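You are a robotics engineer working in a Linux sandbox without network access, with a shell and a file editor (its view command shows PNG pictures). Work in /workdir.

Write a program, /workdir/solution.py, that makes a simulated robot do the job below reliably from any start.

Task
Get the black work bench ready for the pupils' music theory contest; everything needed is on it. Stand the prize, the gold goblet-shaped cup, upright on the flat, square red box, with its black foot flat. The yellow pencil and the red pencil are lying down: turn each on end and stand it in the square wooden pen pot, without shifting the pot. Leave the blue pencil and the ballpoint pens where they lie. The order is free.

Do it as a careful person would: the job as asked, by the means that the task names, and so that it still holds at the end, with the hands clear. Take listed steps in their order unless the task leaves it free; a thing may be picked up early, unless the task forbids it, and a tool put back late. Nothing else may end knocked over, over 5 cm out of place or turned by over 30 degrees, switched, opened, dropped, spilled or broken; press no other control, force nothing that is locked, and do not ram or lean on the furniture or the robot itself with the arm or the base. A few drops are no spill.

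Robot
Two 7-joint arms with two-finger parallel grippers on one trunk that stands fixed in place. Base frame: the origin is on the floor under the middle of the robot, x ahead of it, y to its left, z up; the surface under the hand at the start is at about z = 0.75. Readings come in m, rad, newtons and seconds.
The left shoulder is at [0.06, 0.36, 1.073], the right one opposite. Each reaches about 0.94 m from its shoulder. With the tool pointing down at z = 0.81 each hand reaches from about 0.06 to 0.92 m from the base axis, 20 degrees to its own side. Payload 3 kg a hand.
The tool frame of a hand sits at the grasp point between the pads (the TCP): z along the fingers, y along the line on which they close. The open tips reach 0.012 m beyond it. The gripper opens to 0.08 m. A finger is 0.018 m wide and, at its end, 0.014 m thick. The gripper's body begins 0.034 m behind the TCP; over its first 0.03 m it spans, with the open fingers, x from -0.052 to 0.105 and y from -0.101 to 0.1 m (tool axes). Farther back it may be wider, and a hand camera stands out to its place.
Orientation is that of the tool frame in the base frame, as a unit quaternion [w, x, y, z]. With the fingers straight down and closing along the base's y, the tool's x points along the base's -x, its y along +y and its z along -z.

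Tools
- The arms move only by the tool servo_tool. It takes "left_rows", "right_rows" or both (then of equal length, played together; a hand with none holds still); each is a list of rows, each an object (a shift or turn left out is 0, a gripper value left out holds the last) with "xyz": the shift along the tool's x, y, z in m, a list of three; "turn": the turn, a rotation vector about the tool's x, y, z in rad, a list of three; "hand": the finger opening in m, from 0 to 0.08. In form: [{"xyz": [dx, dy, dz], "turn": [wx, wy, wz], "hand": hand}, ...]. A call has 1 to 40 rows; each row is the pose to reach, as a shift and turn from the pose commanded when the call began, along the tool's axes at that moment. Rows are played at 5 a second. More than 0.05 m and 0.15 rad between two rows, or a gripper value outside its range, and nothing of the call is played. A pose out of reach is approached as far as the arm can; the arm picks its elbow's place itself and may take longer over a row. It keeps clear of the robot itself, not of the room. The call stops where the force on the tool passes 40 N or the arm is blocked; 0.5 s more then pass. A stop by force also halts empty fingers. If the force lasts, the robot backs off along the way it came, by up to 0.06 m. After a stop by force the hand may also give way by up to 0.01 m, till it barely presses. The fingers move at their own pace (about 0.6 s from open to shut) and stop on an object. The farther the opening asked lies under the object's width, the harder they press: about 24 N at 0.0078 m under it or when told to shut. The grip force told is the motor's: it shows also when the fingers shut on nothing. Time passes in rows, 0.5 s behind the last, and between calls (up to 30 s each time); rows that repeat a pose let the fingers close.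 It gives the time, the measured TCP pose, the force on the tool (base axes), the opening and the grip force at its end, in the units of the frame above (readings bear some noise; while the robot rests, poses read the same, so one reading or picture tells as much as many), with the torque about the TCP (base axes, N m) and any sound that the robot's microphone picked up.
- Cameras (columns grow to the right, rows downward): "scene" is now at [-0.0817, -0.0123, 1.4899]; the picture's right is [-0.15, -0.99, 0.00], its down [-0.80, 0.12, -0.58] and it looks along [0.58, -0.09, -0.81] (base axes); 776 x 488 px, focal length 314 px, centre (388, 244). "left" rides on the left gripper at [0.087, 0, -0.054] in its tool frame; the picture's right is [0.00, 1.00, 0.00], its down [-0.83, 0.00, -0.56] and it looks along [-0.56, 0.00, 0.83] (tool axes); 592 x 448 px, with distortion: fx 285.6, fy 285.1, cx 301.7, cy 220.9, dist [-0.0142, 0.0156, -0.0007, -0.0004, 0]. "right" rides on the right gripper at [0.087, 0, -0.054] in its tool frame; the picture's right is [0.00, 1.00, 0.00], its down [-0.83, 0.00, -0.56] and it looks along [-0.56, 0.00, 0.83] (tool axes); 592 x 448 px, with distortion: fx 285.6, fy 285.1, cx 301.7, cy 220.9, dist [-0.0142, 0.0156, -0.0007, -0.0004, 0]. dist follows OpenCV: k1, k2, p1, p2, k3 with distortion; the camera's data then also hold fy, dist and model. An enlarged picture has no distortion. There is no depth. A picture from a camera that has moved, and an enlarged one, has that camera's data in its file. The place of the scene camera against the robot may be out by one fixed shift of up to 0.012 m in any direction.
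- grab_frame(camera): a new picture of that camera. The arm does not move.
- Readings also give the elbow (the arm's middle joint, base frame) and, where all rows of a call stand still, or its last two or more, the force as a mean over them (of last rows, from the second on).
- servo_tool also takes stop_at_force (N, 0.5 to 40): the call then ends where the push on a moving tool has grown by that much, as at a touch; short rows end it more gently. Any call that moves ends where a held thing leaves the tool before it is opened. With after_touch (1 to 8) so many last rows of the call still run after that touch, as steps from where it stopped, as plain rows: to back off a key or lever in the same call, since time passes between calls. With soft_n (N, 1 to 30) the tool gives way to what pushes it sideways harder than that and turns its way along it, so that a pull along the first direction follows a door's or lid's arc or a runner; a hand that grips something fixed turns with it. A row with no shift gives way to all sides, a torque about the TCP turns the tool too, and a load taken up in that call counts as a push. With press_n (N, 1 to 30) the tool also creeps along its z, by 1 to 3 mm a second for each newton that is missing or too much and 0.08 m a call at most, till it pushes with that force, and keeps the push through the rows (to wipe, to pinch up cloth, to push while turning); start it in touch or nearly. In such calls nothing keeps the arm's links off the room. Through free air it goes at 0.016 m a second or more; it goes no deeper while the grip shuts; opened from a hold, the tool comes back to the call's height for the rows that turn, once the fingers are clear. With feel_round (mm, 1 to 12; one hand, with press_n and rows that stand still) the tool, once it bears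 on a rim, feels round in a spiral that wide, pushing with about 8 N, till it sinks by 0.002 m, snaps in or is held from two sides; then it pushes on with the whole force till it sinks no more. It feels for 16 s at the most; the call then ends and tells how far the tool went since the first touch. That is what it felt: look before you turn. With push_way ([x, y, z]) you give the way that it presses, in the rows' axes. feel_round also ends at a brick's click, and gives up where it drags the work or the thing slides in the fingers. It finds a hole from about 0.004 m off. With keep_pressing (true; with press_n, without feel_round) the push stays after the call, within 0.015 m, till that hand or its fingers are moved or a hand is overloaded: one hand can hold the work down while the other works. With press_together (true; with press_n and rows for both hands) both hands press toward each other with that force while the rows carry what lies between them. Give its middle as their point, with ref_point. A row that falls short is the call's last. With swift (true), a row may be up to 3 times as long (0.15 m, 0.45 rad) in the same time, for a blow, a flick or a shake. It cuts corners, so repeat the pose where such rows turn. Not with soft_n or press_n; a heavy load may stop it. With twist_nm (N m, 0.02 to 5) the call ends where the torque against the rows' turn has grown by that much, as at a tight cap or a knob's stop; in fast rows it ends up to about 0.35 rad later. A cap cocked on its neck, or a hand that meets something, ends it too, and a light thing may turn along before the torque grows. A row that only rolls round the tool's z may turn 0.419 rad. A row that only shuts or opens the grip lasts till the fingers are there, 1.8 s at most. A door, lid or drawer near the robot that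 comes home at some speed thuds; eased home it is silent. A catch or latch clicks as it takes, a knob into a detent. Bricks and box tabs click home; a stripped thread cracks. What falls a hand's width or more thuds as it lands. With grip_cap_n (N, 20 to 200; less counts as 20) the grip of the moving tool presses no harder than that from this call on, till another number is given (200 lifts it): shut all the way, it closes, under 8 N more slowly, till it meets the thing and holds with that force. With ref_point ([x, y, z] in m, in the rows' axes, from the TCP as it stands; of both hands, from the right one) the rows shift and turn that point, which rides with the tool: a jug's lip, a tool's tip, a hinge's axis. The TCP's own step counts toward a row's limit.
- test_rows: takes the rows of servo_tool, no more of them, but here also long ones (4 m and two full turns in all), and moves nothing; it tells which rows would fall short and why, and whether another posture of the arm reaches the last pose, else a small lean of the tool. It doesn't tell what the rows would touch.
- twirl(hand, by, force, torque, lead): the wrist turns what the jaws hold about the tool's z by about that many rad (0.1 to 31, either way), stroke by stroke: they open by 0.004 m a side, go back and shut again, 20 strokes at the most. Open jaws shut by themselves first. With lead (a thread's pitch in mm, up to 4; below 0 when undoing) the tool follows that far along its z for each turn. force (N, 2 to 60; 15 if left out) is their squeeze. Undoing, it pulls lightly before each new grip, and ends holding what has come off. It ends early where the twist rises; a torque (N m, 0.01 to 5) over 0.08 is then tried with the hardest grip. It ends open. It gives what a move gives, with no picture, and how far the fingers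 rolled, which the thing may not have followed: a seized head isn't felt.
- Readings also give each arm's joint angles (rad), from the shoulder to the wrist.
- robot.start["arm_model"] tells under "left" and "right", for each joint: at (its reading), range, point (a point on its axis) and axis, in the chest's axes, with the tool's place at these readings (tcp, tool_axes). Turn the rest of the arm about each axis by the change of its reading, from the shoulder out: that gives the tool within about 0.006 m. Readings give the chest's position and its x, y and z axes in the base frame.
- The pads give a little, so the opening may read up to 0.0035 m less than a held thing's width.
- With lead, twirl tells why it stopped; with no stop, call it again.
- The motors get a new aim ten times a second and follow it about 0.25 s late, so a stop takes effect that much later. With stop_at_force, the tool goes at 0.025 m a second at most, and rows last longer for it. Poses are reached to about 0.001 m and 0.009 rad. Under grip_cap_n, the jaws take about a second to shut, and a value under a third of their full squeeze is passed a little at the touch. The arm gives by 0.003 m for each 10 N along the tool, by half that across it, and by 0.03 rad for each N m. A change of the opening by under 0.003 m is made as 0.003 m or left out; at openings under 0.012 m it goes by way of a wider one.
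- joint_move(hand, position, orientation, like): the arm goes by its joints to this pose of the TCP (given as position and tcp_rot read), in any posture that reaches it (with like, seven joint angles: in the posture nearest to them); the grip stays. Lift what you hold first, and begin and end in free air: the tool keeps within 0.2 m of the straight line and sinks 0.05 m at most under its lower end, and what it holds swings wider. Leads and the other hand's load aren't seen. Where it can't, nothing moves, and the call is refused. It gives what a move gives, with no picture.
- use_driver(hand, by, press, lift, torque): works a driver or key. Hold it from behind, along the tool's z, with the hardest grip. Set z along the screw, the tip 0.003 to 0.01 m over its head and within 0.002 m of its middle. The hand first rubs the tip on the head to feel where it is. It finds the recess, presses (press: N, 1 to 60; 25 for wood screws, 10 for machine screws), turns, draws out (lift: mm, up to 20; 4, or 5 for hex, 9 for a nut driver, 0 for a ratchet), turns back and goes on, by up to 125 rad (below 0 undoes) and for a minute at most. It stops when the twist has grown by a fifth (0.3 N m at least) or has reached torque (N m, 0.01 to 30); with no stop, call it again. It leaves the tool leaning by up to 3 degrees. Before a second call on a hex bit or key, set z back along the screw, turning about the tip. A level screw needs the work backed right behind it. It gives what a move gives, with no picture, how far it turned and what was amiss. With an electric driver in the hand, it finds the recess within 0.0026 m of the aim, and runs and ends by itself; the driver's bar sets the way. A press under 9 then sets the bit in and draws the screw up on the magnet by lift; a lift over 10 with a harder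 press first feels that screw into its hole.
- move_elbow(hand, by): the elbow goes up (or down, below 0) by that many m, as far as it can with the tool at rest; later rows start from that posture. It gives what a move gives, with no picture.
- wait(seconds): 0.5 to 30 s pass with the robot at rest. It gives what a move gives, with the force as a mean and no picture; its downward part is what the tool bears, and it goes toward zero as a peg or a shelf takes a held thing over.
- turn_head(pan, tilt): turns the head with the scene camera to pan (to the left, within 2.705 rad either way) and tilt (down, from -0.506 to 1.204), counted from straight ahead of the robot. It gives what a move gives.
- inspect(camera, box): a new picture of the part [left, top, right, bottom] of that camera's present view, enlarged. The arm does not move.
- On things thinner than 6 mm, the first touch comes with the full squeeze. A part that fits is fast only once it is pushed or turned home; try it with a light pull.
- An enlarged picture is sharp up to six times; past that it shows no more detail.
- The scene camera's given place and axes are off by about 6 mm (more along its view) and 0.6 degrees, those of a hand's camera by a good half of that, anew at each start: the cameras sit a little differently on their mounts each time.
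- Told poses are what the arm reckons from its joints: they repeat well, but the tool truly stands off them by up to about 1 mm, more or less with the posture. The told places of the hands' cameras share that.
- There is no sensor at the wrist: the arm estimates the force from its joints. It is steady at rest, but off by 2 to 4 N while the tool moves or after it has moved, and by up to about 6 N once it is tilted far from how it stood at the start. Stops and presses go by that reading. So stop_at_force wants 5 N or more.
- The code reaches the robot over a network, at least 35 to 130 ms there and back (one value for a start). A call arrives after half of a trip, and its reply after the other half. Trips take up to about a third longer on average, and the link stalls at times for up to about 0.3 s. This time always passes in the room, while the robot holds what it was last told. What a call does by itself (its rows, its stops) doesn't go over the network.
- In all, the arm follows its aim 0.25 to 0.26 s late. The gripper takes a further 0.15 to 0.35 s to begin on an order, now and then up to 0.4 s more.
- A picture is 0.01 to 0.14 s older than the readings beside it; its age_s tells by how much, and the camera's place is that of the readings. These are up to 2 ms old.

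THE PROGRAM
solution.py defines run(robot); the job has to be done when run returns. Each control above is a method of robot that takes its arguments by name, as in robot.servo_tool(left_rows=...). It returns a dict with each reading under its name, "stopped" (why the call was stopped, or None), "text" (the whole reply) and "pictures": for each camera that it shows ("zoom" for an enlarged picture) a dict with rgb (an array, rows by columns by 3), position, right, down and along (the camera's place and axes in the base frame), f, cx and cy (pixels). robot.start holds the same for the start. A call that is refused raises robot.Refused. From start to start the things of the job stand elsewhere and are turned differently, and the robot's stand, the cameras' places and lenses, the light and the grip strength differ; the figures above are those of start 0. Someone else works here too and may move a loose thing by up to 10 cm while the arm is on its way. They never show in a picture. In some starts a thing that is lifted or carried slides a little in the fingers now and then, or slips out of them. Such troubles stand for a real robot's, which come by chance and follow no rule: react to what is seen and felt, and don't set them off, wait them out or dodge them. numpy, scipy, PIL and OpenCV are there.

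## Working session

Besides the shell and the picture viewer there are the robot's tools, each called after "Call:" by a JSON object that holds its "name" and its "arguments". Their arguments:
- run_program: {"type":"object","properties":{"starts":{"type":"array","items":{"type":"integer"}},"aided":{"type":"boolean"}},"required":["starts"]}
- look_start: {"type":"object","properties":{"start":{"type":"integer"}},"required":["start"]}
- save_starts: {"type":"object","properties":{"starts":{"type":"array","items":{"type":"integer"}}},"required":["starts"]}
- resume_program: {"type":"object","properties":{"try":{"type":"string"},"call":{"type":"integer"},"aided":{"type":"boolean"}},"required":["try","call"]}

Start 0 reads:
t: 0.0
left_position: [0.6138, 0.2515, 1.0596]
left_tcp_rot: [0.0, 0.0, 1.0, 0.0]
left_force: [0.0, 0.0, 0.0]
left_wrist_torque: [0.0, 0.0, 0.0]
left_grip_width: 0.08
left_finger_force: 0.1
left_joint angles: [0.117, 0.061, 0.079, 2.025, -0.005, 1.058, 0.197]
left_elbow: [0.1601, 0.342, 1.383]
right_position: [0.4889, -0.2413, 1.0536]
right_tcp_rot: [0.0, 0.0, 1.0, 0.0]
right_force: [0.0, 0.0, 0.0]
right_wrist_torque: [0.0, 0.0, 0.0]
right_grip_width: 0.08
right_finger_force: 0.0
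right_joint angles: [0.127, -0.29, 0.136, 2.429, 0.047, 1.0, 0.232]
right_elbow: [0.047, -0.3501, 1.399]
chest position: [-0.0001, 0.0001, 1.073]
chest axes: [[1.0, 0.0, 0.0], [0.0, 1.0, 0.0], [0.0, 0.0, 1.0]]
head pan, tilt: [-0.148, 0.949]
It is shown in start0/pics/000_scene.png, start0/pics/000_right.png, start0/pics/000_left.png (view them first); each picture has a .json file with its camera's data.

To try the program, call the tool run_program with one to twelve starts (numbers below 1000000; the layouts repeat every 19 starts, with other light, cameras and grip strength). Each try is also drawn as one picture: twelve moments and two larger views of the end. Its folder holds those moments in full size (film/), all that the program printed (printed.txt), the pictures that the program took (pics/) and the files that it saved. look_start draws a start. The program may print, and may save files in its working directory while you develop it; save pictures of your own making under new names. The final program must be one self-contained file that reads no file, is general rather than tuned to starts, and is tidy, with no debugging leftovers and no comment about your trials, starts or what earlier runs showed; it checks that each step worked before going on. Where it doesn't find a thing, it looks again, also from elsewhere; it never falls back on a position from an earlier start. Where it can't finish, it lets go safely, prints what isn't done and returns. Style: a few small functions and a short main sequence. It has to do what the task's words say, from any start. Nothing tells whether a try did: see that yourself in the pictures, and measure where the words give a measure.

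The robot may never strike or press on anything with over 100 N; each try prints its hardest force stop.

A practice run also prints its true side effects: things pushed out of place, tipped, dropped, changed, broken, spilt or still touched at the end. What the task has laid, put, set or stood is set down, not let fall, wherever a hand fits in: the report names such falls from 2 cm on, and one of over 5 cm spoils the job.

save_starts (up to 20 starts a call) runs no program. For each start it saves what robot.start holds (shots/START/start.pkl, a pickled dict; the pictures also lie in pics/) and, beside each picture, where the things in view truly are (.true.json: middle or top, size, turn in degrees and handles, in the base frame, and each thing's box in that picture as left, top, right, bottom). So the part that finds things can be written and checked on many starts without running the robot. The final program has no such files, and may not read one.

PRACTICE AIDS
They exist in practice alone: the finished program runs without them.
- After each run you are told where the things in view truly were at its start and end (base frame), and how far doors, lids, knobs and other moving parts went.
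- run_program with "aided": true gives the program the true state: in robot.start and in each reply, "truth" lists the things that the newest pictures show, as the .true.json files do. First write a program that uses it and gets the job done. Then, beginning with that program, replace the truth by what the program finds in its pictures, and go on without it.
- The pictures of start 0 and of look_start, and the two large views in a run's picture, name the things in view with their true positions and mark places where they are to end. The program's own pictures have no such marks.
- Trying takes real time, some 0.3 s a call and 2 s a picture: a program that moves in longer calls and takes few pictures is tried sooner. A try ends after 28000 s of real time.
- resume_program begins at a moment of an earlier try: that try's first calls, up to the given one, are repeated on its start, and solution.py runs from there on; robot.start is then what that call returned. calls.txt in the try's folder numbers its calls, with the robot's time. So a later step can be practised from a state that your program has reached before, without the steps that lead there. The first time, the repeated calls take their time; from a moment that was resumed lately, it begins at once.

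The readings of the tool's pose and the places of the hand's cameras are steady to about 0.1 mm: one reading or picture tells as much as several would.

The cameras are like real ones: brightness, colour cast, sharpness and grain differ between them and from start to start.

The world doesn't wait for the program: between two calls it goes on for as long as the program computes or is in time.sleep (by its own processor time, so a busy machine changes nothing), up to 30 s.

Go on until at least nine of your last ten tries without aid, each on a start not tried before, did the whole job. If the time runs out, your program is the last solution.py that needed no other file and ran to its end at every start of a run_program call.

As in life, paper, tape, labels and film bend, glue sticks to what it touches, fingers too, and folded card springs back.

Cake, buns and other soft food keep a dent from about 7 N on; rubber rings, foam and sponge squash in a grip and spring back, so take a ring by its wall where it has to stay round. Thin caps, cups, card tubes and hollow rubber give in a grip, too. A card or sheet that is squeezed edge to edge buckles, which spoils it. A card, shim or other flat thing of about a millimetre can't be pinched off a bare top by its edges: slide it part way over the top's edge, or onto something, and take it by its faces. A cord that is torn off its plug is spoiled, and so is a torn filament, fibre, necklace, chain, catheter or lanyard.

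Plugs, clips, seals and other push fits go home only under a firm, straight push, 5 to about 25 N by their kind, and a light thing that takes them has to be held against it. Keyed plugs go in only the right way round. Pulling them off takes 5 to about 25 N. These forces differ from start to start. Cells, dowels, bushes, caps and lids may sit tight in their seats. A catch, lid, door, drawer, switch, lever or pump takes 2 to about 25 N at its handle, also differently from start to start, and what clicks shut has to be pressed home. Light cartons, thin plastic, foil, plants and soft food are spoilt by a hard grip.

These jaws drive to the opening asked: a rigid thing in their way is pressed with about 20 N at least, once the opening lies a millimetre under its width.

```bash
cd /workdir; ls -laR . | head -50; cat start0/pics/*.json; nproc; free -g; python3 -c "import cv2, scipy, numpy; print(cv2.__version__, scipy.__version__, numpy.__version__)"; pip list 2>/dev/null
```

```text
.:
total 16
drwxr-xr-x  4 agent agent 4096 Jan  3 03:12 .
drwxr-xr-x 22 root  root  4096 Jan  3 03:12 ..
drwxr-xr-x  2 agent agent 4096 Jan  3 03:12 pics
drwxr-xr-x  3 agent agent 4096 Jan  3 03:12 start0

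./pics:
total 8
drwxr-xr-x 2 agent agent 4096 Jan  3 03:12 .
drwxr-xr-x 4 agent agent 4096 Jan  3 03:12 ..

./start0:
total 12
drwxr-xr-x 3 agent agent 4096 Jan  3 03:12 .
drwxr-xr-x 4 agent agent 4096 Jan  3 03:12 ..
drwxr-xr-x 2 agent agent 4096 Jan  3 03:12 pics

./start0/pics:
total 1188
drwxr-xr-x 2 agent agent   4096 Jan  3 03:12 .
drwxr-xr-x 3 agent agent   4096 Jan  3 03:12 ..
-rw-r--r-- 1 agent agent    276 Jan  1  1970 000_left.json
-rw-r--r-- 1 agent agent 341819 Jan  1  1970 000_left.png
-rw-r--r-- 1 agent agent    277 Jan  1  1970 000_right.json
-rw-r--r-- 1 agent agent 355607 Jan  1  1970 000_right.png
-rw-r--r-- 1 agent agent    200 Jan  1  1970 000_scene.json
-rw-r--r-- 1 agent agent 492457 Jan  1  1970 000_scene.png
{"position": [0.5265, 0.2509, 1.1129], "right": [-0.0003, 1.0, 0.0016], "down": [0.8272, -0.0006, 0.5619], "along": [0.5619, 0.0015, -0.8272], "f": 285.6, "cx": 301.7, "cy": 220.9, "fy": 285.1, "dist": [-0.0142, 0.0156, -0.0007, -0.0004, 0], "model": "radial", "age_s": 0.018}{"position": [0.4012, -0.2408, 1.1073], "right": [-0.0003, 1.0, 0.0016], "down": [0.8274, -0.0007, 0.5617], "along": [0.5617, 0.0016, -0.8274], "f": 285.6, "cx": 301.7, "cy": 220.9, "fy": 285.1, "dist": [-0.0142, 0.0156, -0.0007, -0.0004, 0], "model": "radial", "age_s": 0.035}{"position": [-0.0817, -0.0123, 1.4899], "right": [-0.1477, -0.989, 0.0], "down": [-0.8037, 0.1201, -0.5828], "along": [0.5764, -0.0861, -0.8126], "f": 314.0, "cx": 388.0, "cy": 244.0, "age_s": 0.035}2
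               total        used        free      shared  buff/cache   available
Mem:               3           0           3           0           0           3
Swap:              0           0           0
4.12.0 1.16.1 2.3.5
```

View /workdir/start0/pics/000_scene.png

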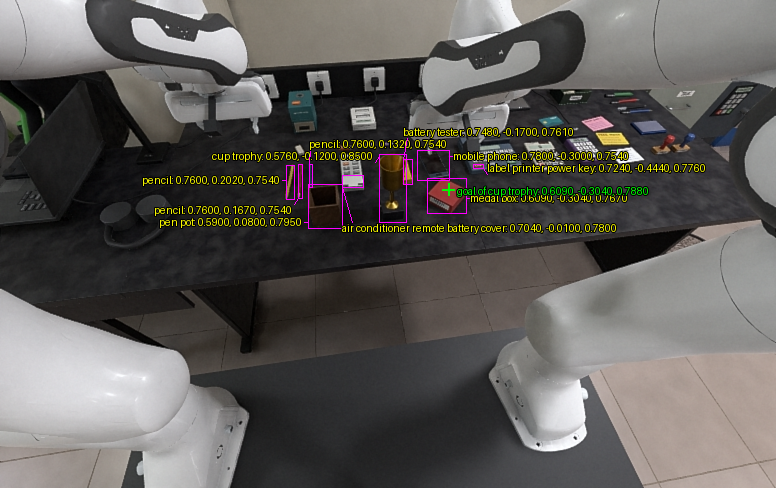

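View /workdir/start0/pics/000_right.png

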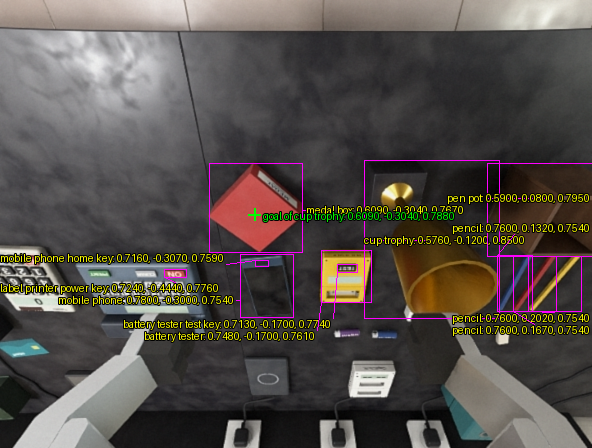

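View /workdir/start0/pics/000_left.png

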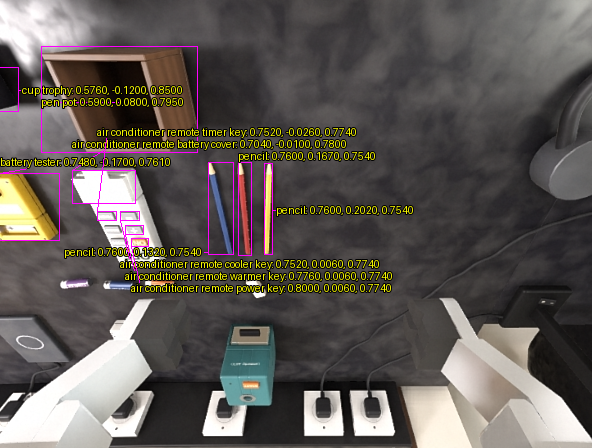

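Call:
{"name": "save_starts", "arguments": {"starts": [0,1,2,3,4,5,6,7,8,9,10,11,12,13,14,15,16,17,18]}}

```text
shots/0: start.pkl, pics/000_scene.true.json, pics/000_right.true.json, pics/000_left.true.json
shots/1: start.pkl, pics/000_scene.true.json, pics/000_right.true.json, pics/000_left.true.json
shots/2: start.pkl, pics/000_scene.true.json, pics/000_right.true.json, pics/000_left.true.json
shots/3: start.pkl, pics/000_scene.true.json, pics/000_right.true.json, pics/000_left.true.json
shots/4: start.pkl, pics/000_scene.true.json, pics/000_right.true.json, pics/000_left.true.json
shots/5: start.pkl, pics/000_scene.true.json, pics/000_right.true.json, pics/000_left.true.json
shots/6: start.pkl, pics/000_scene.true.json, pics/000_right.true.json, pics/000_left.true.json
shots/7: start.pkl, pics/000_scene.true.json, pics/000_right.true.json, pics/000_left.true.json
shots/8: start.pkl, pics/000_scene.true.json, pics/000_right.true.json, pics/000_left.true.json
shots/9: start.pkl, pics/000_scene.true.json, pics/000_right.true.json, pics/000_left.true.json
shots/10: start.pkl, pics/000_scene.true.json, pics/000_right.true.json, pics/000_left.true.json
shots/11: start.pkl, pics/000_scene.true.json, pics/000_right.true.json, pics/000_left.true.json
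shots/12: start.pkl, pics/000_scene.true.json, pics/000_right.true.json, pics/000_left.true.json
shots/13: start.pkl, pics/000_scene.true.json, pics/000_right.true.json, pics/000_left.true.json
shots/14: start.pkl, pics/000_scene.true.json, pics/000_right.true.json, pics/000_left.true.json
shots/15: start.pkl, pics/000_scene.true.json, pics/000_right.true.json, pics/000_left.true.json
shots/16: start.pkl, pics/000_scene.true.json, pics/000_right.true.json, pics/000_left.true.json
shots/17: start.pkl, pics/000_scene.true.json, pics/000_right.true.json, pics/000_left.true.json
shots/18: start.pkl, pics/000_scene.true.json, pics/000_right.true.json, pics/000_left.true.json
```

```bash
cd /workdir; ls -R shots/0; cat shots/0/pics/000_scene.true.json; echo; python3 -c "
import pickle
s=pickle.load(open('shots/0/start.pkl','rb'))
for k,v in s.items():
    if k=='pictures':
        for c,p in v.items(): print(c,{a:(b.shape if hasattr(b,'shape') else b) for a,b in p.items()})
    else: print(k,':',v)
"
```

```text
shots/0:
pics
start.pkl

shots/0/pics:
000_left.json
000_left.png
000_left.true.json
000_right.json
000_right.png
000_right.true.json
000_scene.json
000_scene.png
000_scene.true.json
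{"time_s": 0.0, "things": [{"name": "cup trophy", "centre": [0.576, -0.12, 0.85], "size": [0.072, 0.072, 0.2], "yaw": 92.0, "tilt": 0, "foot_top_z": [0.75, 0.95], "box": [379, 154, 406, 222]}, {"name": "medal box", "centre": [0.609, -0.304, 0.767], "size": [0.09, 0.09, 0.035], "yaw": -135.0, "tilt": 0, "foot_top_z": [0.75, 0.785], "box": [427, 178, 466, 213]}, {"name": "pencil", "centre": [0.76, 0.202, 0.754], "size": [0.16, 0.007, 0.008], "yaw": -6.0, "tilt": 30, "foot_top_z": [0.748, 0.759], "box": [286, 165, 294, 199]}, {"name": "pencil", "centre": [0.76, 0.167, 0.754], "size": [0.16, 0.007, 0.008], "yaw": -2.0, "tilt": 30, "foot_top_z": [0.748, 0.759], "box": [298, 164, 302, 198]}, {"name": "pen pot", "centre": [0.59, 0.08, 0.795], "size": [0.085, 0.085, 0.09], "yaw": 0.0, "tilt": 0, "foot_top_z": [0.75, 0.84], "box": [308, 184, 342, 228]}, {"name": "pencil", "centre": [0.76, 0.132, 0.754], "size": [0.16, 0.007, 0.008], "yaw": 2.0, "tilt": 30, "foot_top_z": [0.748, 0.759], "box": [309, 164, 312, 187]}, {"name": "battery tester test key", "centre": [0.713, -0.17, 0.774], "handles": [[0.713, -0.17, 0.776]], "moves": "slides", "axis": [0.0, 0.0, -1.0], "now": -0.0, "shut_open": [0.0, 0.003]}, {"name": "mobile phone home key", "centre": [0.716, -0.307, 0.759], "handles": [[0.716, -0.307, 0.761]], "moves": "slides", "axis": [0.0, 0.0, -1.0], "now": -0.0, "shut_open": [0.0, 0.001]}, {"name": "air conditioner remote battery cover", "centre": [0.704, -0.01, 0.78], "handles": [[0.683, -0.01, 0.781]], "moves": "turns", "axis": [0.0, 1.0, 0.0], "pivot": [0.726, -0.01, 0.782], "now": 0.0, "shut_open": [0.0, 115.0], "box": [342, 175, 363, 187]}, {"name": "battery tester", "centre": [0.748, -0.17, 0.761], "size": [0.075, 0.105, 0.022], "yaw": -90.0, "tilt": 0, "foot_top_z": [0.75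, 0.772], "box": [403, 159, 412, 184]}, {"name": "air conditioner remote cooler key", "centre": [0.752, 0.006, 0.774], "handles": [[0.752, 0.006, 0.776]], "moves": "slides", "axis": [0.0, 0.0, -1.0], "now": -0.0, "shut_open": [0.0, 0.003]}, {"name": "air conditioner remote warmer key", "centre": [0.776, 0.006, 0.774], "handles": [[0.776, 0.006, 0.776]], "moves": "slides", "axis": [0.0, 0.0, -1.0], "now": -0.0, "shut_open": [0.0, 0.003]}, {"name": "label printer power key", "centre": [0.724, -0.444, 0.776], "handles": [[0.724, -0.444, 0.778]], "moves": "slides", "axis": [0.0, 0.0, -1.0], "now": -0.0, "shut_open": [0.0, 0.003], "box": [473, 164, 483, 168]}, {"name": "air conditioner remote power key", "centre": [0.8, 0.006, 0.774], "handles": [[0.8, 0.006, 0.776]], "moves": "slides", "axis": [0.0, 0.0, -1.0], "now": -0.0, "shut_open": [0.0, 0.003]}, {"name": "air conditioner remote timer key", "centre": [0.752, -0.026, 0.774], "handles": [[0.752, -0.026, 0.776]], "moves": "slides", "axis": [0.0, 0.0, -1.0], "now": -0.0, "shut_open": [0.0, 0.003]}, {"name": "mobile phone", "centre": [0.78, -0.3, 0.754], "size": [0.071, 0.148, 0.008], "yaw": -84.0, "tilt": 0, "foot_top_z": [0.75, 0.758], "box": [417, 150, 449, 180]}]}
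stopped : None
text : t: 0.0
left_position: [0.6138, 0.2515, 1.0596]
left_tcp_rot: [0.0, 0.0, 1.0, 0.0]
left_force: [0.0, 0.0, 0.0]
left_wrist_torque: [0.0, 0.0, 0.0]
left_grip_width: 0.08
left_finger_force: 0.1
left_joint angles: [0.117, 0.061, 0.079, 2.025, -0.005, 1.058, 0.197]
left_elbow: [0.1601, 0.342, 1.383]
right_position: [0.4889, -0.2413, 1.0536]
right_tcp_rot: [0.0, 0.0, 1.0, 0.0]
right_force: [0.0, 0.0, 0.0]
right_wrist_torque: [0.0, 0.0, 0.0]
right_grip_width: 0.08
right_finger_force: 0.0
right_joint angles: [0.127, -0.29, 0.136, 2.429, 0.047, 1.0, 0.232]
right_elbow: [0.047, -0.3501, 1.399]
chest position: [-0.0001, 0.0001, 1.073]
chest axes: [[1.0, 0.0, 0.0], [0.0, 1.0, 0.0], [0.0, 0.0, 1.0]]
head pan, tilt: [-0.148, 0.949]
t : 0.0
left_position : [0.6138, 0.2515, 1.0596]
left_tcp_rot : [0.0, 0.0, 1.0, 0.0]
left_force : [0.0, 0.0, 0.0]
left_wrist_torque : [0.0, 0.0, 0.0]
left_grip_width : 0.08
left_finger_force : 0.1
left_joint angles : [0.117, 0.061, 0.079, 2.025, -0.005, 1.058, 0.197]
left_elbow : [0.1601, 0.342, 1.383]
right_position : [0.4889, -0.2413, 1.0536]
right_tcp_rot : [0.0, 0.0, 1.0, 0.0]
right_force : [0.0, 0.0, 0.0]
right_wrist_torque : [0.0, 0.0, 0.0]
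right_grip_width : 0.08
right_finger_force : 0.0
right_joint angles : [0.127, -0.29, 0.136, 2.429, 0.047, 1.0, 0.232]
right_elbow : [0.047, -0.3501, 1.399]
chest position : [-0.0001, 0.0001, 1.073]
chest axes : [[1.0, 0.0, 0.0], [0.0, 1.0, 0.0], [0.0, 0.0, 1.0]]
head pan, tilt : [-0.148, 0.949]
scene {'position': (3,), 'right': (3,), 'down': (3,), 'along': (3,), 'f': 314.0, 'cx': 388.0, 'cy': 244.0, 'age_s': 0.035, 'rgb': (488, 776, 3)}
right {'position': (3,), 'right': (3,), 'down': (3,), 'along': (3,), 'f': 285.6, 'cx': 301.7, 'cy': 220.9, 'fy': 285.1, 'dist': (5,), 'model': 'radial', 'age_s': 0.035, 'rgb': (448, 592, 3)}
left {'position': (3,), 'right': (3,), 'down': (3,), 'along': (3,), 'f': 285.6, 'cx': 301.7, 'cy': 220.9, 'fy': 285.1, 'dist': (5,), 'model': 'radial', 'age_s': 0.018, 'rgb': (448, 592, 3)}
arm_model : {'left': {'at': [0.11641, 0.06074, 0.07854, 2.02388, -0.00576, 1.05715, 0.19792], 'range': [[-2.86234, 2.86234], [-1.72788, 1.72788], [-2.86234, 2.86234], [0.10472, 3.03687], [-2.86234, 2.86234], [-0.57596, 3.12414], [-3.64774, 2.07694]], 'point': [[0.06, 0.36, 0.0], [0.06, 0.36, 0.0], [0.0791, 0.3578, 0.3154], [0.1599, 0.3418, 0.3104], [0.5276, 0.2687, 0.1936], [0.5276, 0.2687, 0.1936], [0.6139, 0.2515, 0.0865]], 'axis': [[0.0, 0.0, -1.0], [0.1161, 0.9932, 0.0], [-0.0603, 0.0071, -0.9982], [0.1934, 0.9811, -0.0048], [-0.854, 0.1708, 0.4914], [0.1962, 0.9806, 0.0003], [0.0001, -0.0003, 1.0]], 'slides': [False, False, False, False, False, False, False], 'tcp': [0.6139, 0.2515, -0.0135], 'tool_axes': [[-1.0, -0.0004, 0.0001], [-0.0004, 1.0, 0.0003], [-0.0001, 0.0003, -1.0]]}, 'right': {'at': [0.12776, -0.2899, 0.13596, 2.43037, 0.04695, 0.99955, 0.23265], 'range': [[-2.86234, 2.86234], [-1.72788, 1.72788], [-2.86234, 2.86234], [0.10472, 3.03687], [-2.86234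, 2.86234], [-0.57596, 3.12414], [-3.64774, 2.07694]], 'point': [[0.06, -0.36, 0.0], [0.06, -0.36, 0.0], [-0.0296, -0.3715, 0.3028], [0.0467, -0.3504, 0.3262], [0.4034, -0.2618, 0.1877], [0.4034, -0.2618, 0.1877], [0.4889, -0.2414, 0.0807]], 'axis': [[0.0, 0.0, 1.0], [-0.1275, 0.9918, 0.0], [-0.2835, -0.0364, 0.9583], [-0.2552, 0.9661, -0.0388], [0.8182, 0.1944, -0.5411], [-0.2308, 0.973, 0.0007], [-0.0007, 0.0005, -1.0]], 'slides': [False, False, False, False, False, False, False], 'tcp': [0.4889, -0.2413, -0.0193], 'tool_axes': [[-1.0, -0.0002, 0.0007], [-0.0002, 1.0, 0.0005], [-0.0007, 0.0005, -1.0]]}}
```

```bash
cd /workdir; cat > lay.py <<'E'
import json,pickle,sys,glob
import numpy as np
for s in sorted(int(x.split('/')[1]) for x in glob.glob('shots/*')):
    th={}
    for c in ['scene','left','right']:
        for t in json.load(open(f'shots/{s}/pics/000_{c}.true.json'))['things']:
            th[(t['name'],tuple(t['centre']))]=t
    st=pickle.load(open(f'shots/{s}/start.pkl','rb'))
    print('==',s,st['left_position'],st['right_position'],st['head pan, tilt'],st['chest position'], st['left_tcp_rot'],st['right_tcp_rot'])
    for k,t in sorted(th.items()):
        if 'size' in t: print('   ',t['name'],t['centre'],t['size'],t['yaw'],t['tilt'],t['foot_top_z'])
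E
python3 lay.py
python3 - <<'E'
from PIL import Image
import numpy as np
for g in range(0,19,4):
    rows=[]
    for s in range(g,min(19,g+4)):
        a=[np.array(Image.open(f'shots/{s}/pics/000_{c}.png').convert('RGB')) for c in ['scene','right','left']]
        a[0]=a[0][:448]
        rows.append(np.hstack(a))
    Image.fromarray(np.vstack(rows)).save(f'/tmp/m{g}.png')
E
```

```text
== 0 [0.6138, 0.2515, 1.0596] [0.4889, -0.2413, 1.0536] [-0.148, 0.949] [-0.0001, 0.0001, 1.073] [0.0, 0.0, 1.0, 0.0] [0.0, 0.0, 1.0, 0.0]
    battery tester [0.748, -0.17, 0.761] [0.075, 0.105, 0.022] -90.0 0 [0.75, 0.772]
    cup trophy [0.576, -0.12, 0.85] [0.072, 0.072, 0.2] 92.0 0 [0.75, 0.95]
    medal box [0.609, -0.304, 0.767] [0.09, 0.09, 0.035] -135.0 0 [0.75, 0.785]
    mobile phone [0.78, -0.3, 0.754] [0.071, 0.148, 0.008] -84.0 0 [0.75, 0.758]
    pen pot [0.59, 0.08, 0.795] [0.085, 0.085, 0.09] 0.0 0 [0.75, 0.84]
    pencil [0.76, 0.132, 0.754] [0.16, 0.007, 0.008] 2.0 30 [0.748, 0.759]
    pencil [0.76, 0.167, 0.754] [0.16, 0.007, 0.008] -2.0 30 [0.748, 0.759]
    pencil [0.76, 0.202, 0.754] [0.16, 0.007, 0.008] -6.0 30 [0.748, 0.759]
== 1 [0.4604, 0.2371, 1.1124] [0.6692, -0.1507, 1.1174] [-0.035, 0.859] [0.0, -0.0001, 1.0731] [0.0, 0.0, 1.0, 0.0] [0.0, 0.0, 1.0, 0.0]
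    battery tester [0.748, -0.12, 0.761] [0.075, 0.105, 0.022] -90.0 0 [0.75, 0.772]
    cup trophy [0.494, -0.011, 0.85] [0.072, 0.072, 0.2] -154.0 0 [0.75, 0.95]
    medal box [0.541, -0.335, 0.767] [0.09, 0.09, 0.035] 4.0 0 [0.75, 0.785]
    mobile phone [0.78, -0.25, 0.754] [0.071, 0.148, 0.008] -84.0 0 [0.75, 0.758]
    pen pot [0.59, 0.13, 0.795] [0.085, 0.085, 0.09] 0.0 0 [0.75, 0.84]
    pencil [0.76, 0.217, 0.754] [0.16, 0.007, 0.008] -2.0 30 [0.748, 0.759]
    pencil [0.76, 0.252, 0.754] [0.16, 0.007, 0.008] -6.0 30 [0.748, 0.759]
== 2 [0.5157, 0.265, 1.0264] [0.5247, -0.2318, 1.0747] [-0.272, 0.808] [0.0002, 0.0, 1.0729] [0.0, 0.0, 1.0, 0.0] [0.0, 0.001, 1.0, 0.0]
    air conditioner remote [0.77, -0.06, 0.761] [0.068, 0.165, 0.022] -90.0 0 [0.75, 0.772]
    battery tester [0.748, -0.22, 0.761] [0.075, 0.105, 0.022] -90.0 0 [0.75, 0.772]
    cup trophy [0.625, -0.112, 0.85] [0.072, 0.072, 0.2] -175.0 0 [0.75, 0.95]
    medal box [0.455, -0.067, 0.767] [0.09, 0.09, 0.035] 70.0 0 [0.75, 0.785]
    mobile phone [0.78, -0.35, 0.754] [0.071, 0.148, 0.008] -84.0 0 [0.75, 0.758]
    pen pot [0.59, 0.03, 0.795] [0.085, 0.085, 0.09] 0.0 0 [0.75, 0.84]
    pencil [0.76, 0.082, 0.754] [0.16, 0.007, 0.008] 2.0 30 [0.748, 0.759]
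    pencil [0.76, 0.117, 0.754] [0.16, 0.007, 0.008] -2.0 30 [0.748, 0.759]
    pencil [0.76, 0.152, 0.754] [0.16, 0.007, 0.008] -6.0 30 [0.748, 0.759]
== 3 [0.6483, 0.2595, 1.025] [0.5237, -0.2034, 1.0805] [-0.183, 0.801] [0.0001, -0.0, 1.0732] [0.0, 0.0, 1.0, 0.0] [0.0, 0.0, 1.0, 0.0]
    battery tester [0.748, -0.22, 0.761] [0.075, 0.105, 0.022] -90.0 0 [0.75, 0.772]
    cup trophy [0.576, -0.104, 0.85] [0.072, 0.072, 0.2] -153.0 0 [0.75, 0.95]
    medal box [0.508, -0.267, 0.767] [0.09, 0.09, 0.035] 85.0 0 [0.75, 0.785]
    pen pot [0.59, 0.03, 0.795] [0.085, 0.085, 0.09] 0.0 0 [0.75, 0.84]
    pencil [0.76, 0.082, 0.754] [0.16, 0.007, 0.008] 2.0 30 [0.748, 0.759]
    pencil [0.76, 0.117, 0.754] [0.16, 0.007, 0.008] -2.0 30 [0.748, 0.759]
    pencil [0.76, 0.152, 0.754] [0.16, 0.007, 0.008] -6.0 30 [0.748, 0.759]
    pencil eraser [0.92, 0.12, 0.756] [0.045, 0.02, 0.012] 20.0 0 [0.75, 0.762]
== 4 [0.4526, 0.2455, 1.0896] [0.5285, -0.2079, 1.1048] [0.005, 0.784] [0.0001, -0.0001, 1.073] [0.0, 0.0, 1.0, 0.0] [-0.001, 0.0, 1.0, 0.0]
    battery tester [0.798, -0.12, 0.761] [0.075, 0.105, 0.022] -90.0 0 [0.75, 0.772]
    cup trophy [0.652, -0.22, 0.85] [0.072, 0.072, 0.2] -108.0 0 [0.75, 0.95]
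    medal box [0.491, -0.254, 0.767] [0.09, 0.09, 0.035] -3.0 0 [0.75, 0.785]
    pen pot [0.64, 0.13, 0.795] [0.085, 0.085, 0.09] 0.0 0 [0.75, 0.84]
    pencil [0.81, 0.217, 0.754] [0.16, 0.007, 0.008] -2.0 30 [0.748, 0.759]
    pencil [0.81, 0.252, 0.754] [0.16, 0.007, 0.008] -6.0 30 [0.748, 0.759]
== 5 [0.4837, 0.2598, 1.1081] [0.5188, -0.1771, 1.0981] [0.01, 0.902] [-0.0001, -0.0001, 1.0729] [0.0, 0.0, 1.0, 0.0] [0.001, 0.001, 1.0, 0.0]
    battery tester [0.748, -0.17, 0.761] [0.075, 0.105, 0.022] -90.0 0 [0.75, 0.772]
    cup trophy [0.444, -0.221, 0.85] [0.072, 0.072, 0.2] -68.0 0 [0.75, 0.95]
    medal box [0.608, -0.102, 0.767] [0.09, 0.09, 0.035] 148.0 0 [0.75, 0.785]
    mobile phone [0.78, -0.3, 0.754] [0.071, 0.148, 0.008] -84.0 0 [0.75, 0.758]
    pen pot [0.59, 0.08, 0.795] [0.085, 0.085, 0.09] 0.0 0 [0.75, 0.84]
    pencil [0.76, 0.167, 0.754] [0.16, 0.007, 0.008] -2.0 30 [0.748, 0.759]
    pencil [0.76, 0.202, 0.754] [0.16, 0.007, 0.008] -6.0 30 [0.748, 0.759]Traceback (most recent call last):
  File "/workdir/lay.py", line 7, in <module>
    th[(t['name'],tuple(t['centre']))]=t
                        ~^^^^^^^^^^
KeyError: 'centre'
```

```bash
cd /workdir; cat > lay.py <<'E'
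import json,pickle,sys,glob
import numpy as np
for s in sorted(int(x.split('/')[1]) for x in glob.glob('shots/*')):
    th={}
    for c in ['scene','left','right']:
        for t in json.load(open(f'shots/{s}/pics/000_{c}.true.json'))['things']:
            th[(t['name'],tuple(t.get('centre',[0,0,0])))]=t
    st=pickle.load(open(f'shots/{s}/start.pkl','rb'))
    print('==',s,st['left_position'],st['right_position'],st['head pan, tilt'])
    for k,t in sorted(th.items()):
        if 'centre' not in t: print('   ?',t)
        elif 'size' in t and s>5 and t['name'] not in ('battery tester','mobile phone'): print('   ',t['name'],t['centre'],t['size'],t['yaw'],t['tilt'],t['foot_top_z'])
E
python3 lay.py
```

```text
== 0 [0.6138, 0.2515, 1.0596] [0.4889, -0.2413, 1.0536] [-0.148, 0.949]
== 1 [0.4604, 0.2371, 1.1124] [0.6692, -0.1507, 1.1174] [-0.035, 0.859]
== 2 [0.5157, 0.265, 1.0264] [0.5247, -0.2318, 1.0747] [-0.272, 0.808]
== 3 [0.6483, 0.2595, 1.025] [0.5237, -0.2034, 1.0805] [-0.183, 0.801]
== 4 [0.4526, 0.2455, 1.0896] [0.5285, -0.2079, 1.1048] [0.005, 0.784]
== 5 [0.4837, 0.2598, 1.1081] [0.5188, -0.1771, 1.0981] [0.01, 0.902]
== 6 [0.5675, 0.1918, 1.0231] [0.6088, -0.3116, 1.1224] [-0.127, 0.717]
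    air conditioner remote [0.82, 0.04, 0.761] [0.068, 0.165, 0.022] -90.0 0 [0.75, 0.772]
    cup trophy [0.559, -0.191, 0.85] [0.072, 0.072, 0.2] 151.0 0 [0.75, 0.95]
    medal box [0.667, -0.356, 0.767] [0.09, 0.09, 0.035] 124.0 0 [0.75, 0.785]
   ? {'name': 'pen pot', 'top': [0.64, 0.13, 0.755], 'size': [0.074, 0.074], 'yaw': 0.0}
    pen pot [0.64, 0.13, 0.795] [0.085, 0.085, 0.09] 0.0 0 [0.75, 0.84]
    pencil [0.81, 0.182, 0.754] [0.16, 0.007, 0.008] 2.0 30 [0.748, 0.759]
    pencil [0.81, 0.217, 0.754] [0.16, 0.007, 0.008] -2.0 30 [0.748, 0.759]
    pencil [0.81, 0.252, 0.754] [0.16, 0.007, 0.008] -6.0 30 [0.748, 0.759]
== 7 [0.5876, 0.2664, 1.0654] [0.5355, -0.3309, 1.1235] [0.002, 0.925]
    cup trophy [0.422, -0.07, 0.85] [0.072, 0.072, 0.2] -131.0 0 [0.75, 0.95]
    medal box [0.584, -0.435, 0.767] [0.09, 0.09, 0.035] -167.0 0 [0.75, 0.785]
   ? {'name': 'pen pot', 'top': [0.54, 0.03, 0.755], 'size': [0.074, 0.074], 'yaw': 0.0}
    pen pot [0.54, 0.03, 0.795] [0.085, 0.085, 0.09] 0.0 0 [0.75, 0.84]
    pencil [0.71, 0.082, 0.754] [0.16, 0.007, 0.008] 2.0 30 [0.748, 0.759]
    pencil [0.71, 0.117, 0.754] [0.16, 0.007, 0.008] -2.0 30 [0.748, 0.759]
    pencil [0.71, 0.152, 0.754] [0.16, 0.007, 0.008] -6.0 30 [0.748, 0.759]
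== 8 [0.6429, 0.2692, 1.0995] [0.5125, -0.242, 1.0326] [-0.281, 0.838]
    air conditioner remote [0.72, -0.06, 0.761] [0.068, 0.165, 0.022] -90.0 0 [0.75, 0.772]
    cup trophy [0.487, -0.071, 0.85] [0.072, 0.072, 0.2] -84.0 0 [0.75, 0.95]
    medal box [0.483, -0.27, 0.767] [0.09, 0.09, 0.035] 0.0 0 [0.75, 0.785]
    pen pot [0.54, 0.03, 0.795] [0.085, 0.085, 0.09] 0.0 0 [0.75, 0.84]
    pencil [0.71, 0.117, 0.754] [0.16, 0.007, 0.008] -2.0 30 [0.748, 0.759]
    pencil [0.71, 0.152, 0.754] [0.16, 0.007, 0.008] -6.0 30 [0.748, 0.759]
== 9 [0.5297, 0.3703, 1.0285] [0.6038, -0.0903, 1.1244] [0.108, 0.922]
    air conditioner remote [0.77, 0.04, 0.761] [0.068, 0.165, 0.022] -90.0 0 [0.75, 0.772]
    cup trophy [0.447, 0.113, 0.85] [0.072, 0.072, 0.2] 156.0 0 [0.75, 0.95]
    medal box [0.5, -0.151, 0.767] [0.09, 0.09, 0.035] -124.0 0 [0.75, 0.785]
    pen pot [0.59, 0.13, 0.795] [0.085, 0.085, 0.09] 0.0 0 [0.75, 0.84]
    pencil [0.76, 0.182, 0.754] [0.16, 0.007, 0.008] 2.0 30 [0.748, 0.759]
    pencil [0.76, 0.217, 0.754] [0.16, 0.007, 0.008] -2.0 30 [0.748, 0.759]
    pencil [0.76, 0.252, 0.754] [0.16, 0.007, 0.008] -6.0 30 [0.748, 0.759]
== 10 [0.5012, 0.3141, 1.0434] [0.5775, -0.1164, 1.0391] [0.288, 0.777]
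    air conditioner remote [0.82, 0.04, 0.761] [0.068, 0.165, 0.022] -90.0 0 [0.75, 0.772]
    cup trophy [0.533, 0.126, 0.85] [0.072, 0.072, 0.2] -44.0 0 [0.75, 0.95]
    medal box [0.556, -0.116, 0.767] [0.09, 0.09, 0.035] -71.0 0 [0.75, 0.785]
    pen pot [0.64, 0.13, 0.795] [0.085, 0.085, 0.09] 0.0 0 [0.75, 0.84]
    pencil [0.81, 0.217, 0.754] [0.16, 0.007, 0.008] -2.0 30 [0.748, 0.759]
    pencil [0.81, 0.252, 0.754] [0.16, 0.007, 0.008] -6.0 30 [0.748, 0.759]
== 11 [0.574, 0.2483, 1.0533] [0.628, -0.2633, 1.0852] [0.058, 0.749]
    cup trophy [0.493, -0.056, 0.85] [0.072, 0.072, 0.2] 22.0 0 [0.75, 0.95]
    medal box [0.52, -0.324, 0.767] [0.09, 0.09, 0.035] -135.0 0 [0.75, 0.785]
   ? {'name': 'pen pot', 'top': [0.59, 0.08, 0.755], 'size': [0.074, 0.074], 'yaw': 0.0}
    pen pot [0.59, 0.08, 0.795] [0.085, 0.085, 0.09] 0.0 0 [0.75, 0.84]
    pencil [0.76, 0.132, 0.754] [0.16, 0.007, 0.008] 2.0 30 [0.748, 0.759]
    pencil [0.76, 0.167, 0.754] [0.16, 0.007, 0.008] -2.0 30 [0.748, 0.759]
    pencil [0.76, 0.202, 0.754] [0.16, 0.007, 0.008] -6.0 30 [0.748, 0.759]
== 12 [0.5329, 0.2203, 1.0373] [0.5994, -0.3566, 1.0603] [0.206, 0.695]
    cup trophy [0.519, -0.112, 0.85] [0.072, 0.072, 0.2] -153.0 0 [0.75, 0.95]
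    medal box [0.64, -0.319, 0.767] [0.09, 0.09, 0.035] -131.0 0 [0.75, 0.785]
   ? {'name': 'pen pot', 'top': [0.64, 0.03, 0.755], 'size': [0.074, 0.074], 'yaw': 0.0}
    pen pot [0.64, 0.03, 0.795] [0.085, 0.085, 0.09] 0.0 0 [0.75, 0.84]
    pencil [0.81, 0.117, 0.754] [0.16, 0.007, 0.008] -2.0 30 [0.748, 0.759]
    pencil [0.81, 0.152, 0.754] [0.16, 0.007, 0.008] -6.0 30 [0.748, 0.759]
== 13 [0.5441, 0.2152, 1.0714] [0.6254, -0.2789, 1.1249] [-0.227, 0.85]
    cup trophy [0.445, -0.027, 0.85] [0.072, 0.072, 0.2] -118.0 0 [0.75, 0.95]
    medal box [0.462, -0.332, 0.767] [0.09, 0.09, 0.035] 126.0 0 [0.75, 0.785]
   ? {'name': 'pen pot', 'top': [0.59, 0.08, 0.755], 'size': [0.074, 0.074], 'yaw': 0.0}
    pen pot [0.59, 0.08, 0.795] [0.085, 0.085, 0.09] 0.0 0 [0.75, 0.84]
    pencil [0.76, 0.132, 0.754] [0.16, 0.007, 0.008] 2.0 30 [0.748, 0.759]
    pencil [0.76, 0.167, 0.754] [0.16, 0.007, 0.008] -2.0 30 [0.748, 0.759]
    pencil [0.76, 0.202, 0.754] [0.16, 0.007, 0.008] -6.0 30 [0.748, 0.759]
== 14 [0.6473, 0.2526, 1.0286] [0.5088, -0.2271, 1.0792] [-0.182, 0.782]
    air conditioner remote [0.82, -0.01, 0.761] [0.068, 0.165, 0.022] -90.0 0 [0.75, 0.772]
    cup trophy [0.669, -0.187, 0.85] [0.072, 0.072, 0.2] 79.0 0 [0.75, 0.95]
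    medal box [0.545, -0.221, 0.767] [0.09, 0.09, 0.035] 151.0 0 [0.75, 0.785]
    pen pot [0.64, 0.08, 0.795] [0.085, 0.085, 0.09] 0.0 0 [0.75, 0.84]
    pencil [0.81, 0.132, 0.754] [0.16, 0.007, 0.008] 2.0 30 [0.748, 0.759]
    pencil [0.81, 0.167, 0.754] [0.16, 0.007, 0.008] -2.0 30 [0.748, 0.759]
    pencil [0.81, 0.202, 0.754] [0.16, 0.007, 0.008] -6.0 30 [0.748, 0.759]
== 15 [0.5853, 0.2303, 1.1227] [0.5874, -0.2644, 1.0366] [-0.382, 0.951]
    cup trophy [0.509, -0.083, 0.85] [0.072, 0.072, 0.2] 14.0 0 [0.75, 0.95]
    medal box [0.44, -0.295, 0.767] [0.09, 0.09, 0.035] 75.0 0 [0.75, 0.785]
   ? {'name': 'pen pot', 'top': [0.59, 0.08, 0.755], 'size': [0.074, 0.074], 'yaw': 0.0}
    pen pot [0.59, 0.08, 0.795] [0.085, 0.085, 0.09] 0.0 0 [0.75, 0.84]
    pencil [0.76, 0.167, 0.754] [0.16, 0.007, 0.008] -2.0 30 [0.748, 0.759]
    pencil [0.76, 0.202, 0.754] [0.16, 0.007, 0.008] -6.0 30 [0.748, 0.759]
== 16 [0.5775, 0.169, 1.0251] [0.5856, -0.3028, 1.0713] [-0.201, 0.972]
    cup trophy [0.41, -0.208, 0.85] [0.072, 0.072, 0.2] -38.0 0 [0.75, 0.95]
    medal box [0.57, -0.372, 0.767] [0.09, 0.09, 0.035] 92.0 0 [0.75, 0.785]
   ? {'name': 'pen pot', 'top': [0.54, 0.08, 0.755], 'size': [0.074, 0.074], 'yaw': 0.0}
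    pen pot [0.54, 0.08, 0.795] [0.085, 0.085, 0.09] 0.0 0 [0.75, 0.84]
    pencil [0.71, 0.132, 0.754] [0.16, 0.007, 0.008] 2.0 30 [0.748, 0.759]
    pencil [0.71, 0.167, 0.754] [0.16, 0.007, 0.008] -2.0 30 [0.748, 0.759]
    pencil [0.71, 0.202, 0.754] [0.16, 0.007, 0.008] -6.0 30 [0.748, 0.759]
== 17 [0.4856, 0.2112, 1.0714] [0.5687, -0.1704, 1.0347] [-0.372, 0.876]
    air conditioner remote [0.82, -0.01, 0.761] [0.068, 0.165, 0.022] -90.0 0 [0.75, 0.772]
    cup trophy [0.684, -0.183, 0.85] [0.072, 0.072, 0.2] 66.0 0 [0.75, 0.95]
    medal box [0.487, -0.197, 0.767] [0.09, 0.09, 0.035] 179.0 0 [0.75, 0.785]
    pen pot [0.64, 0.08, 0.795] [0.085, 0.085, 0.09] 0.0 0 [0.75, 0.84]
    pencil [0.81, 0.167, 0.754] [0.16, 0.007, 0.008] -2.0 30 [0.748, 0.759]
    pencil [0.81, 0.202, 0.754] [0.16, 0.007, 0.008] -6.0 30 [0.748, 0.759]
== 18 [0.4928, 0.2757, 1.1247] [0.599, -0.1495, 1.0352] [-0.175, 0.689]
    air conditioner remote [0.72, -0.01, 0.761] [0.068, 0.165, 0.022] -90.0 0 [0.75, 0.772]
    cup trophy [0.413, -0.003, 0.85] [0.072, 0.072, 0.2] 39.0 0 [0.75, 0.95]
    medal box [0.391, -0.248, 0.767] [0.09, 0.09, 0.035] -68.0 0 [0.75, 0.785]
    pencil [0.71, 0.167, 0.754] [0.16, 0.007, 0.008] -2.0 30 [0.748, 0.759]
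    pencil [0.71, 0.202, 0.754] [0.16, 0.007, 0.008] -6.0 30 [0.748, 0.759]
```

View /tmp/m0.png

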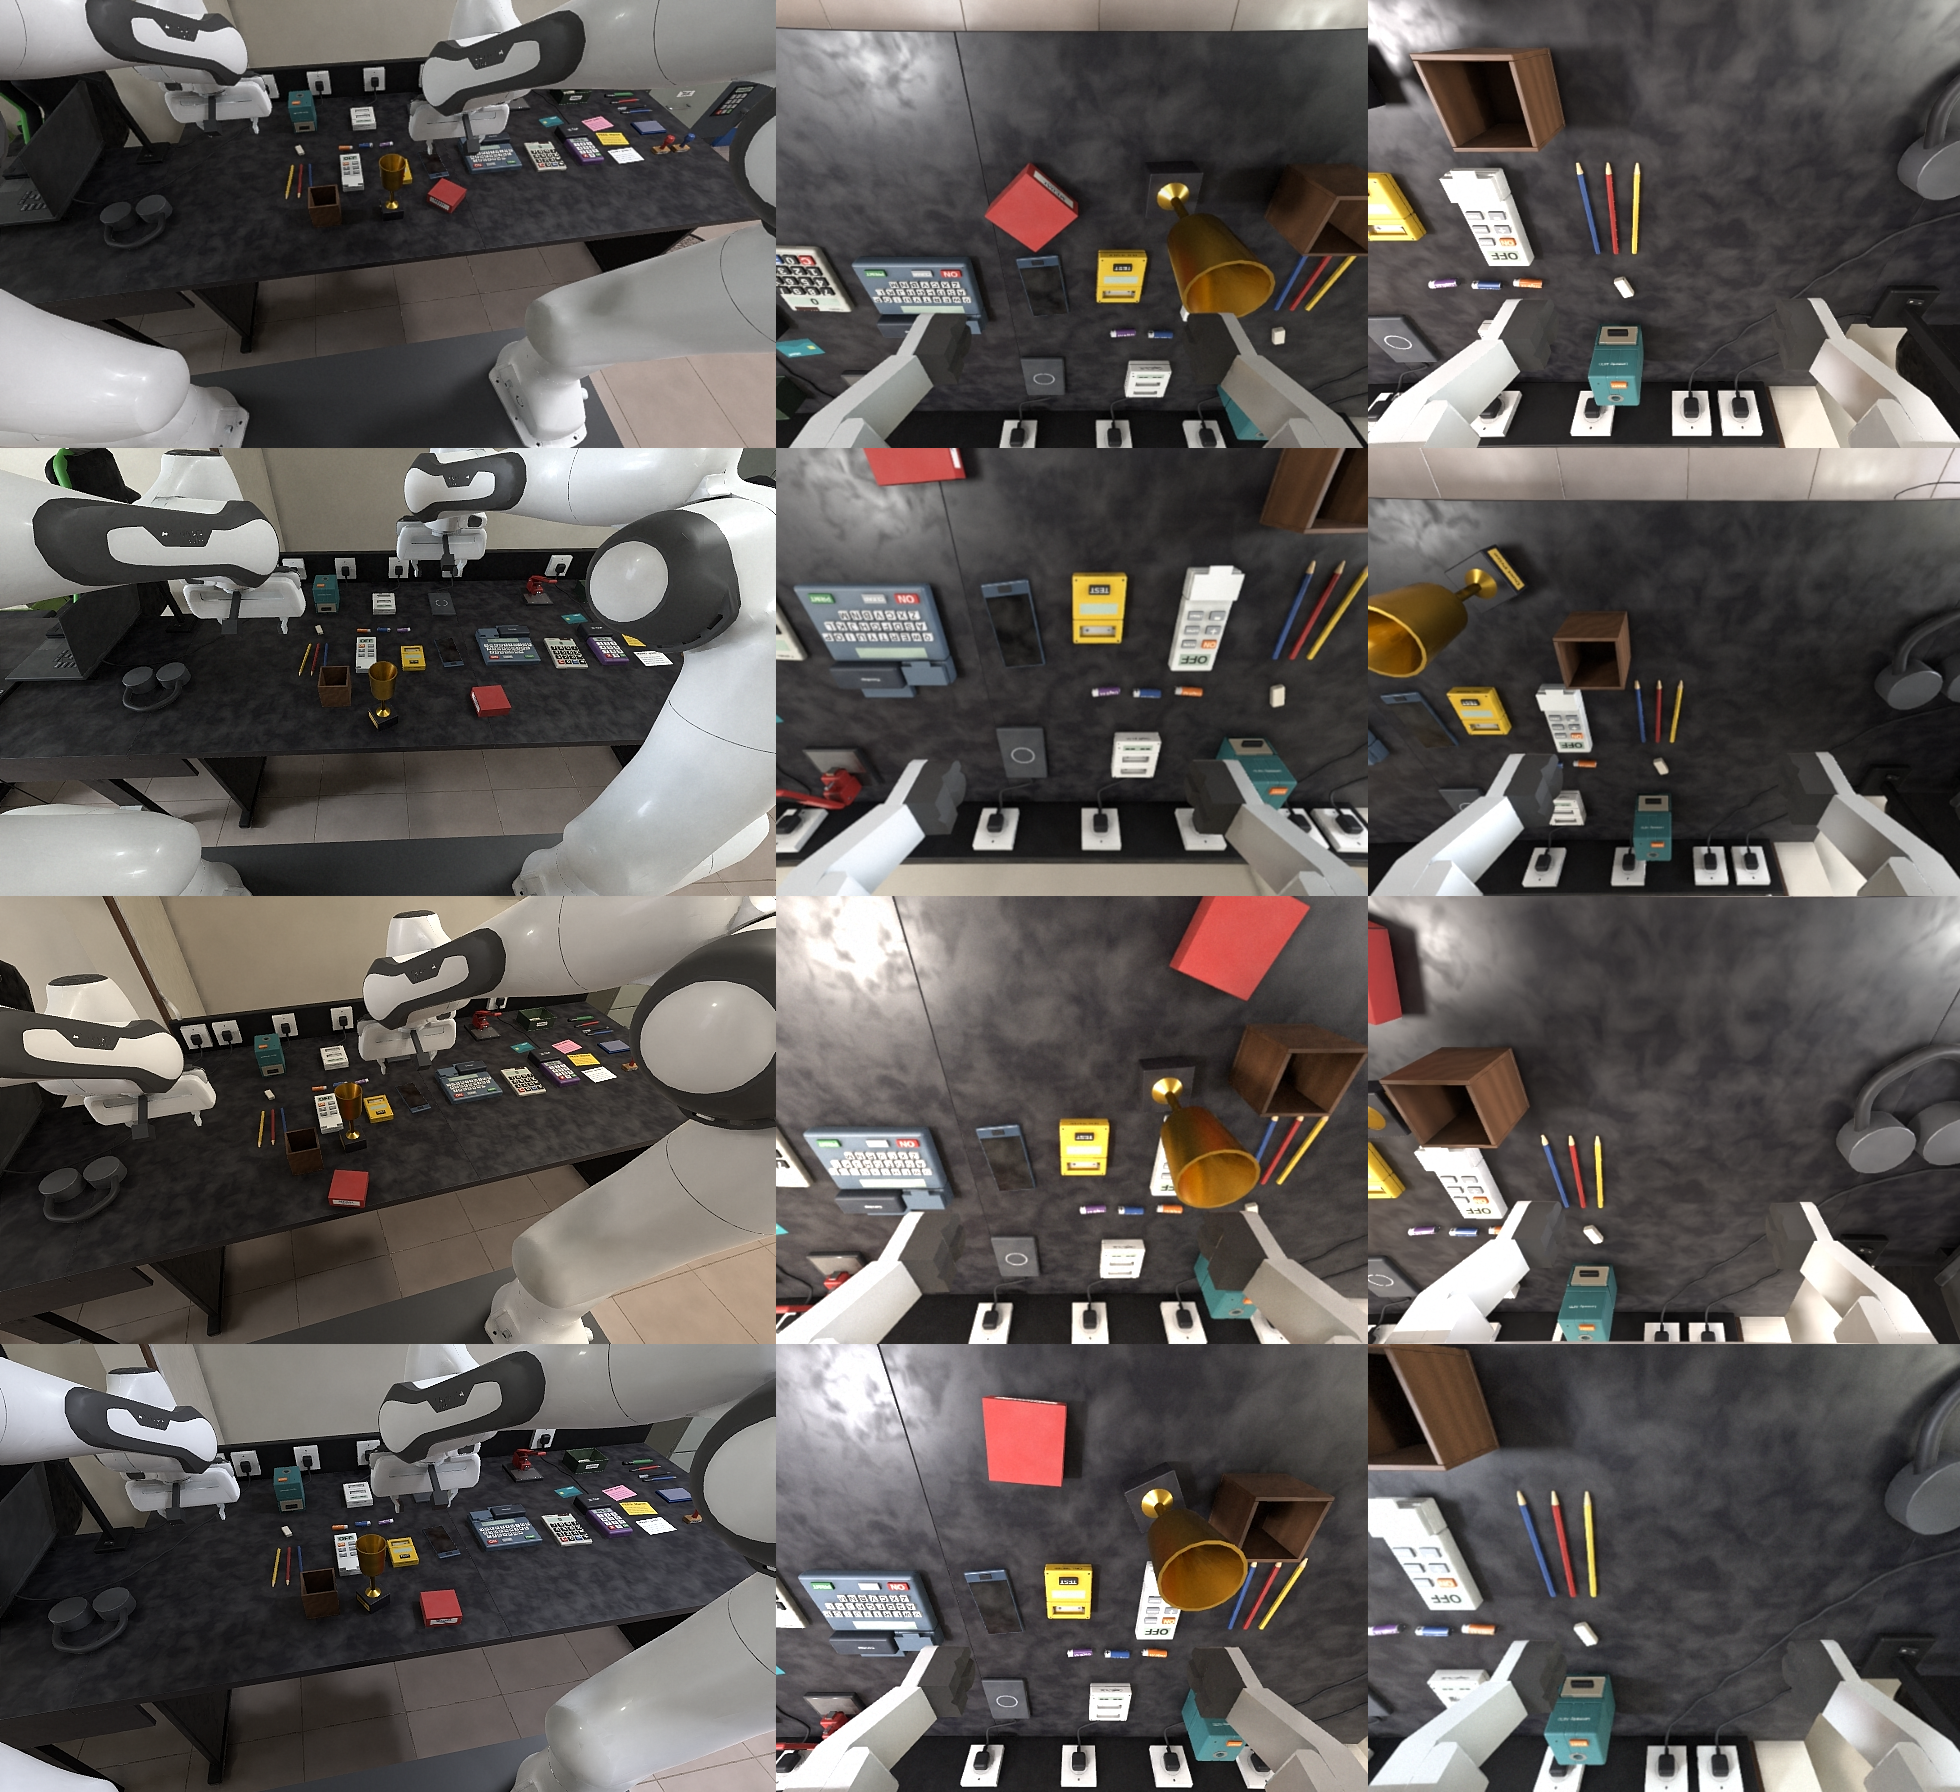

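```bash
cd /workdir; python3 - <<'E'
from PIL import Image
import numpy as np
ims=[np.array(Image.open(f'shots/{s}/pics/000_scene.png').convert('RGB'))[40:360,130:680] for s in range(4,19)]
rows=[np.hstack(ims[i:i+3]) for i in range(0,15,3)]
Image.fromarray(np.vstack(rows)).save('/tmp/a.png')
E
```

```text
(no output)
```

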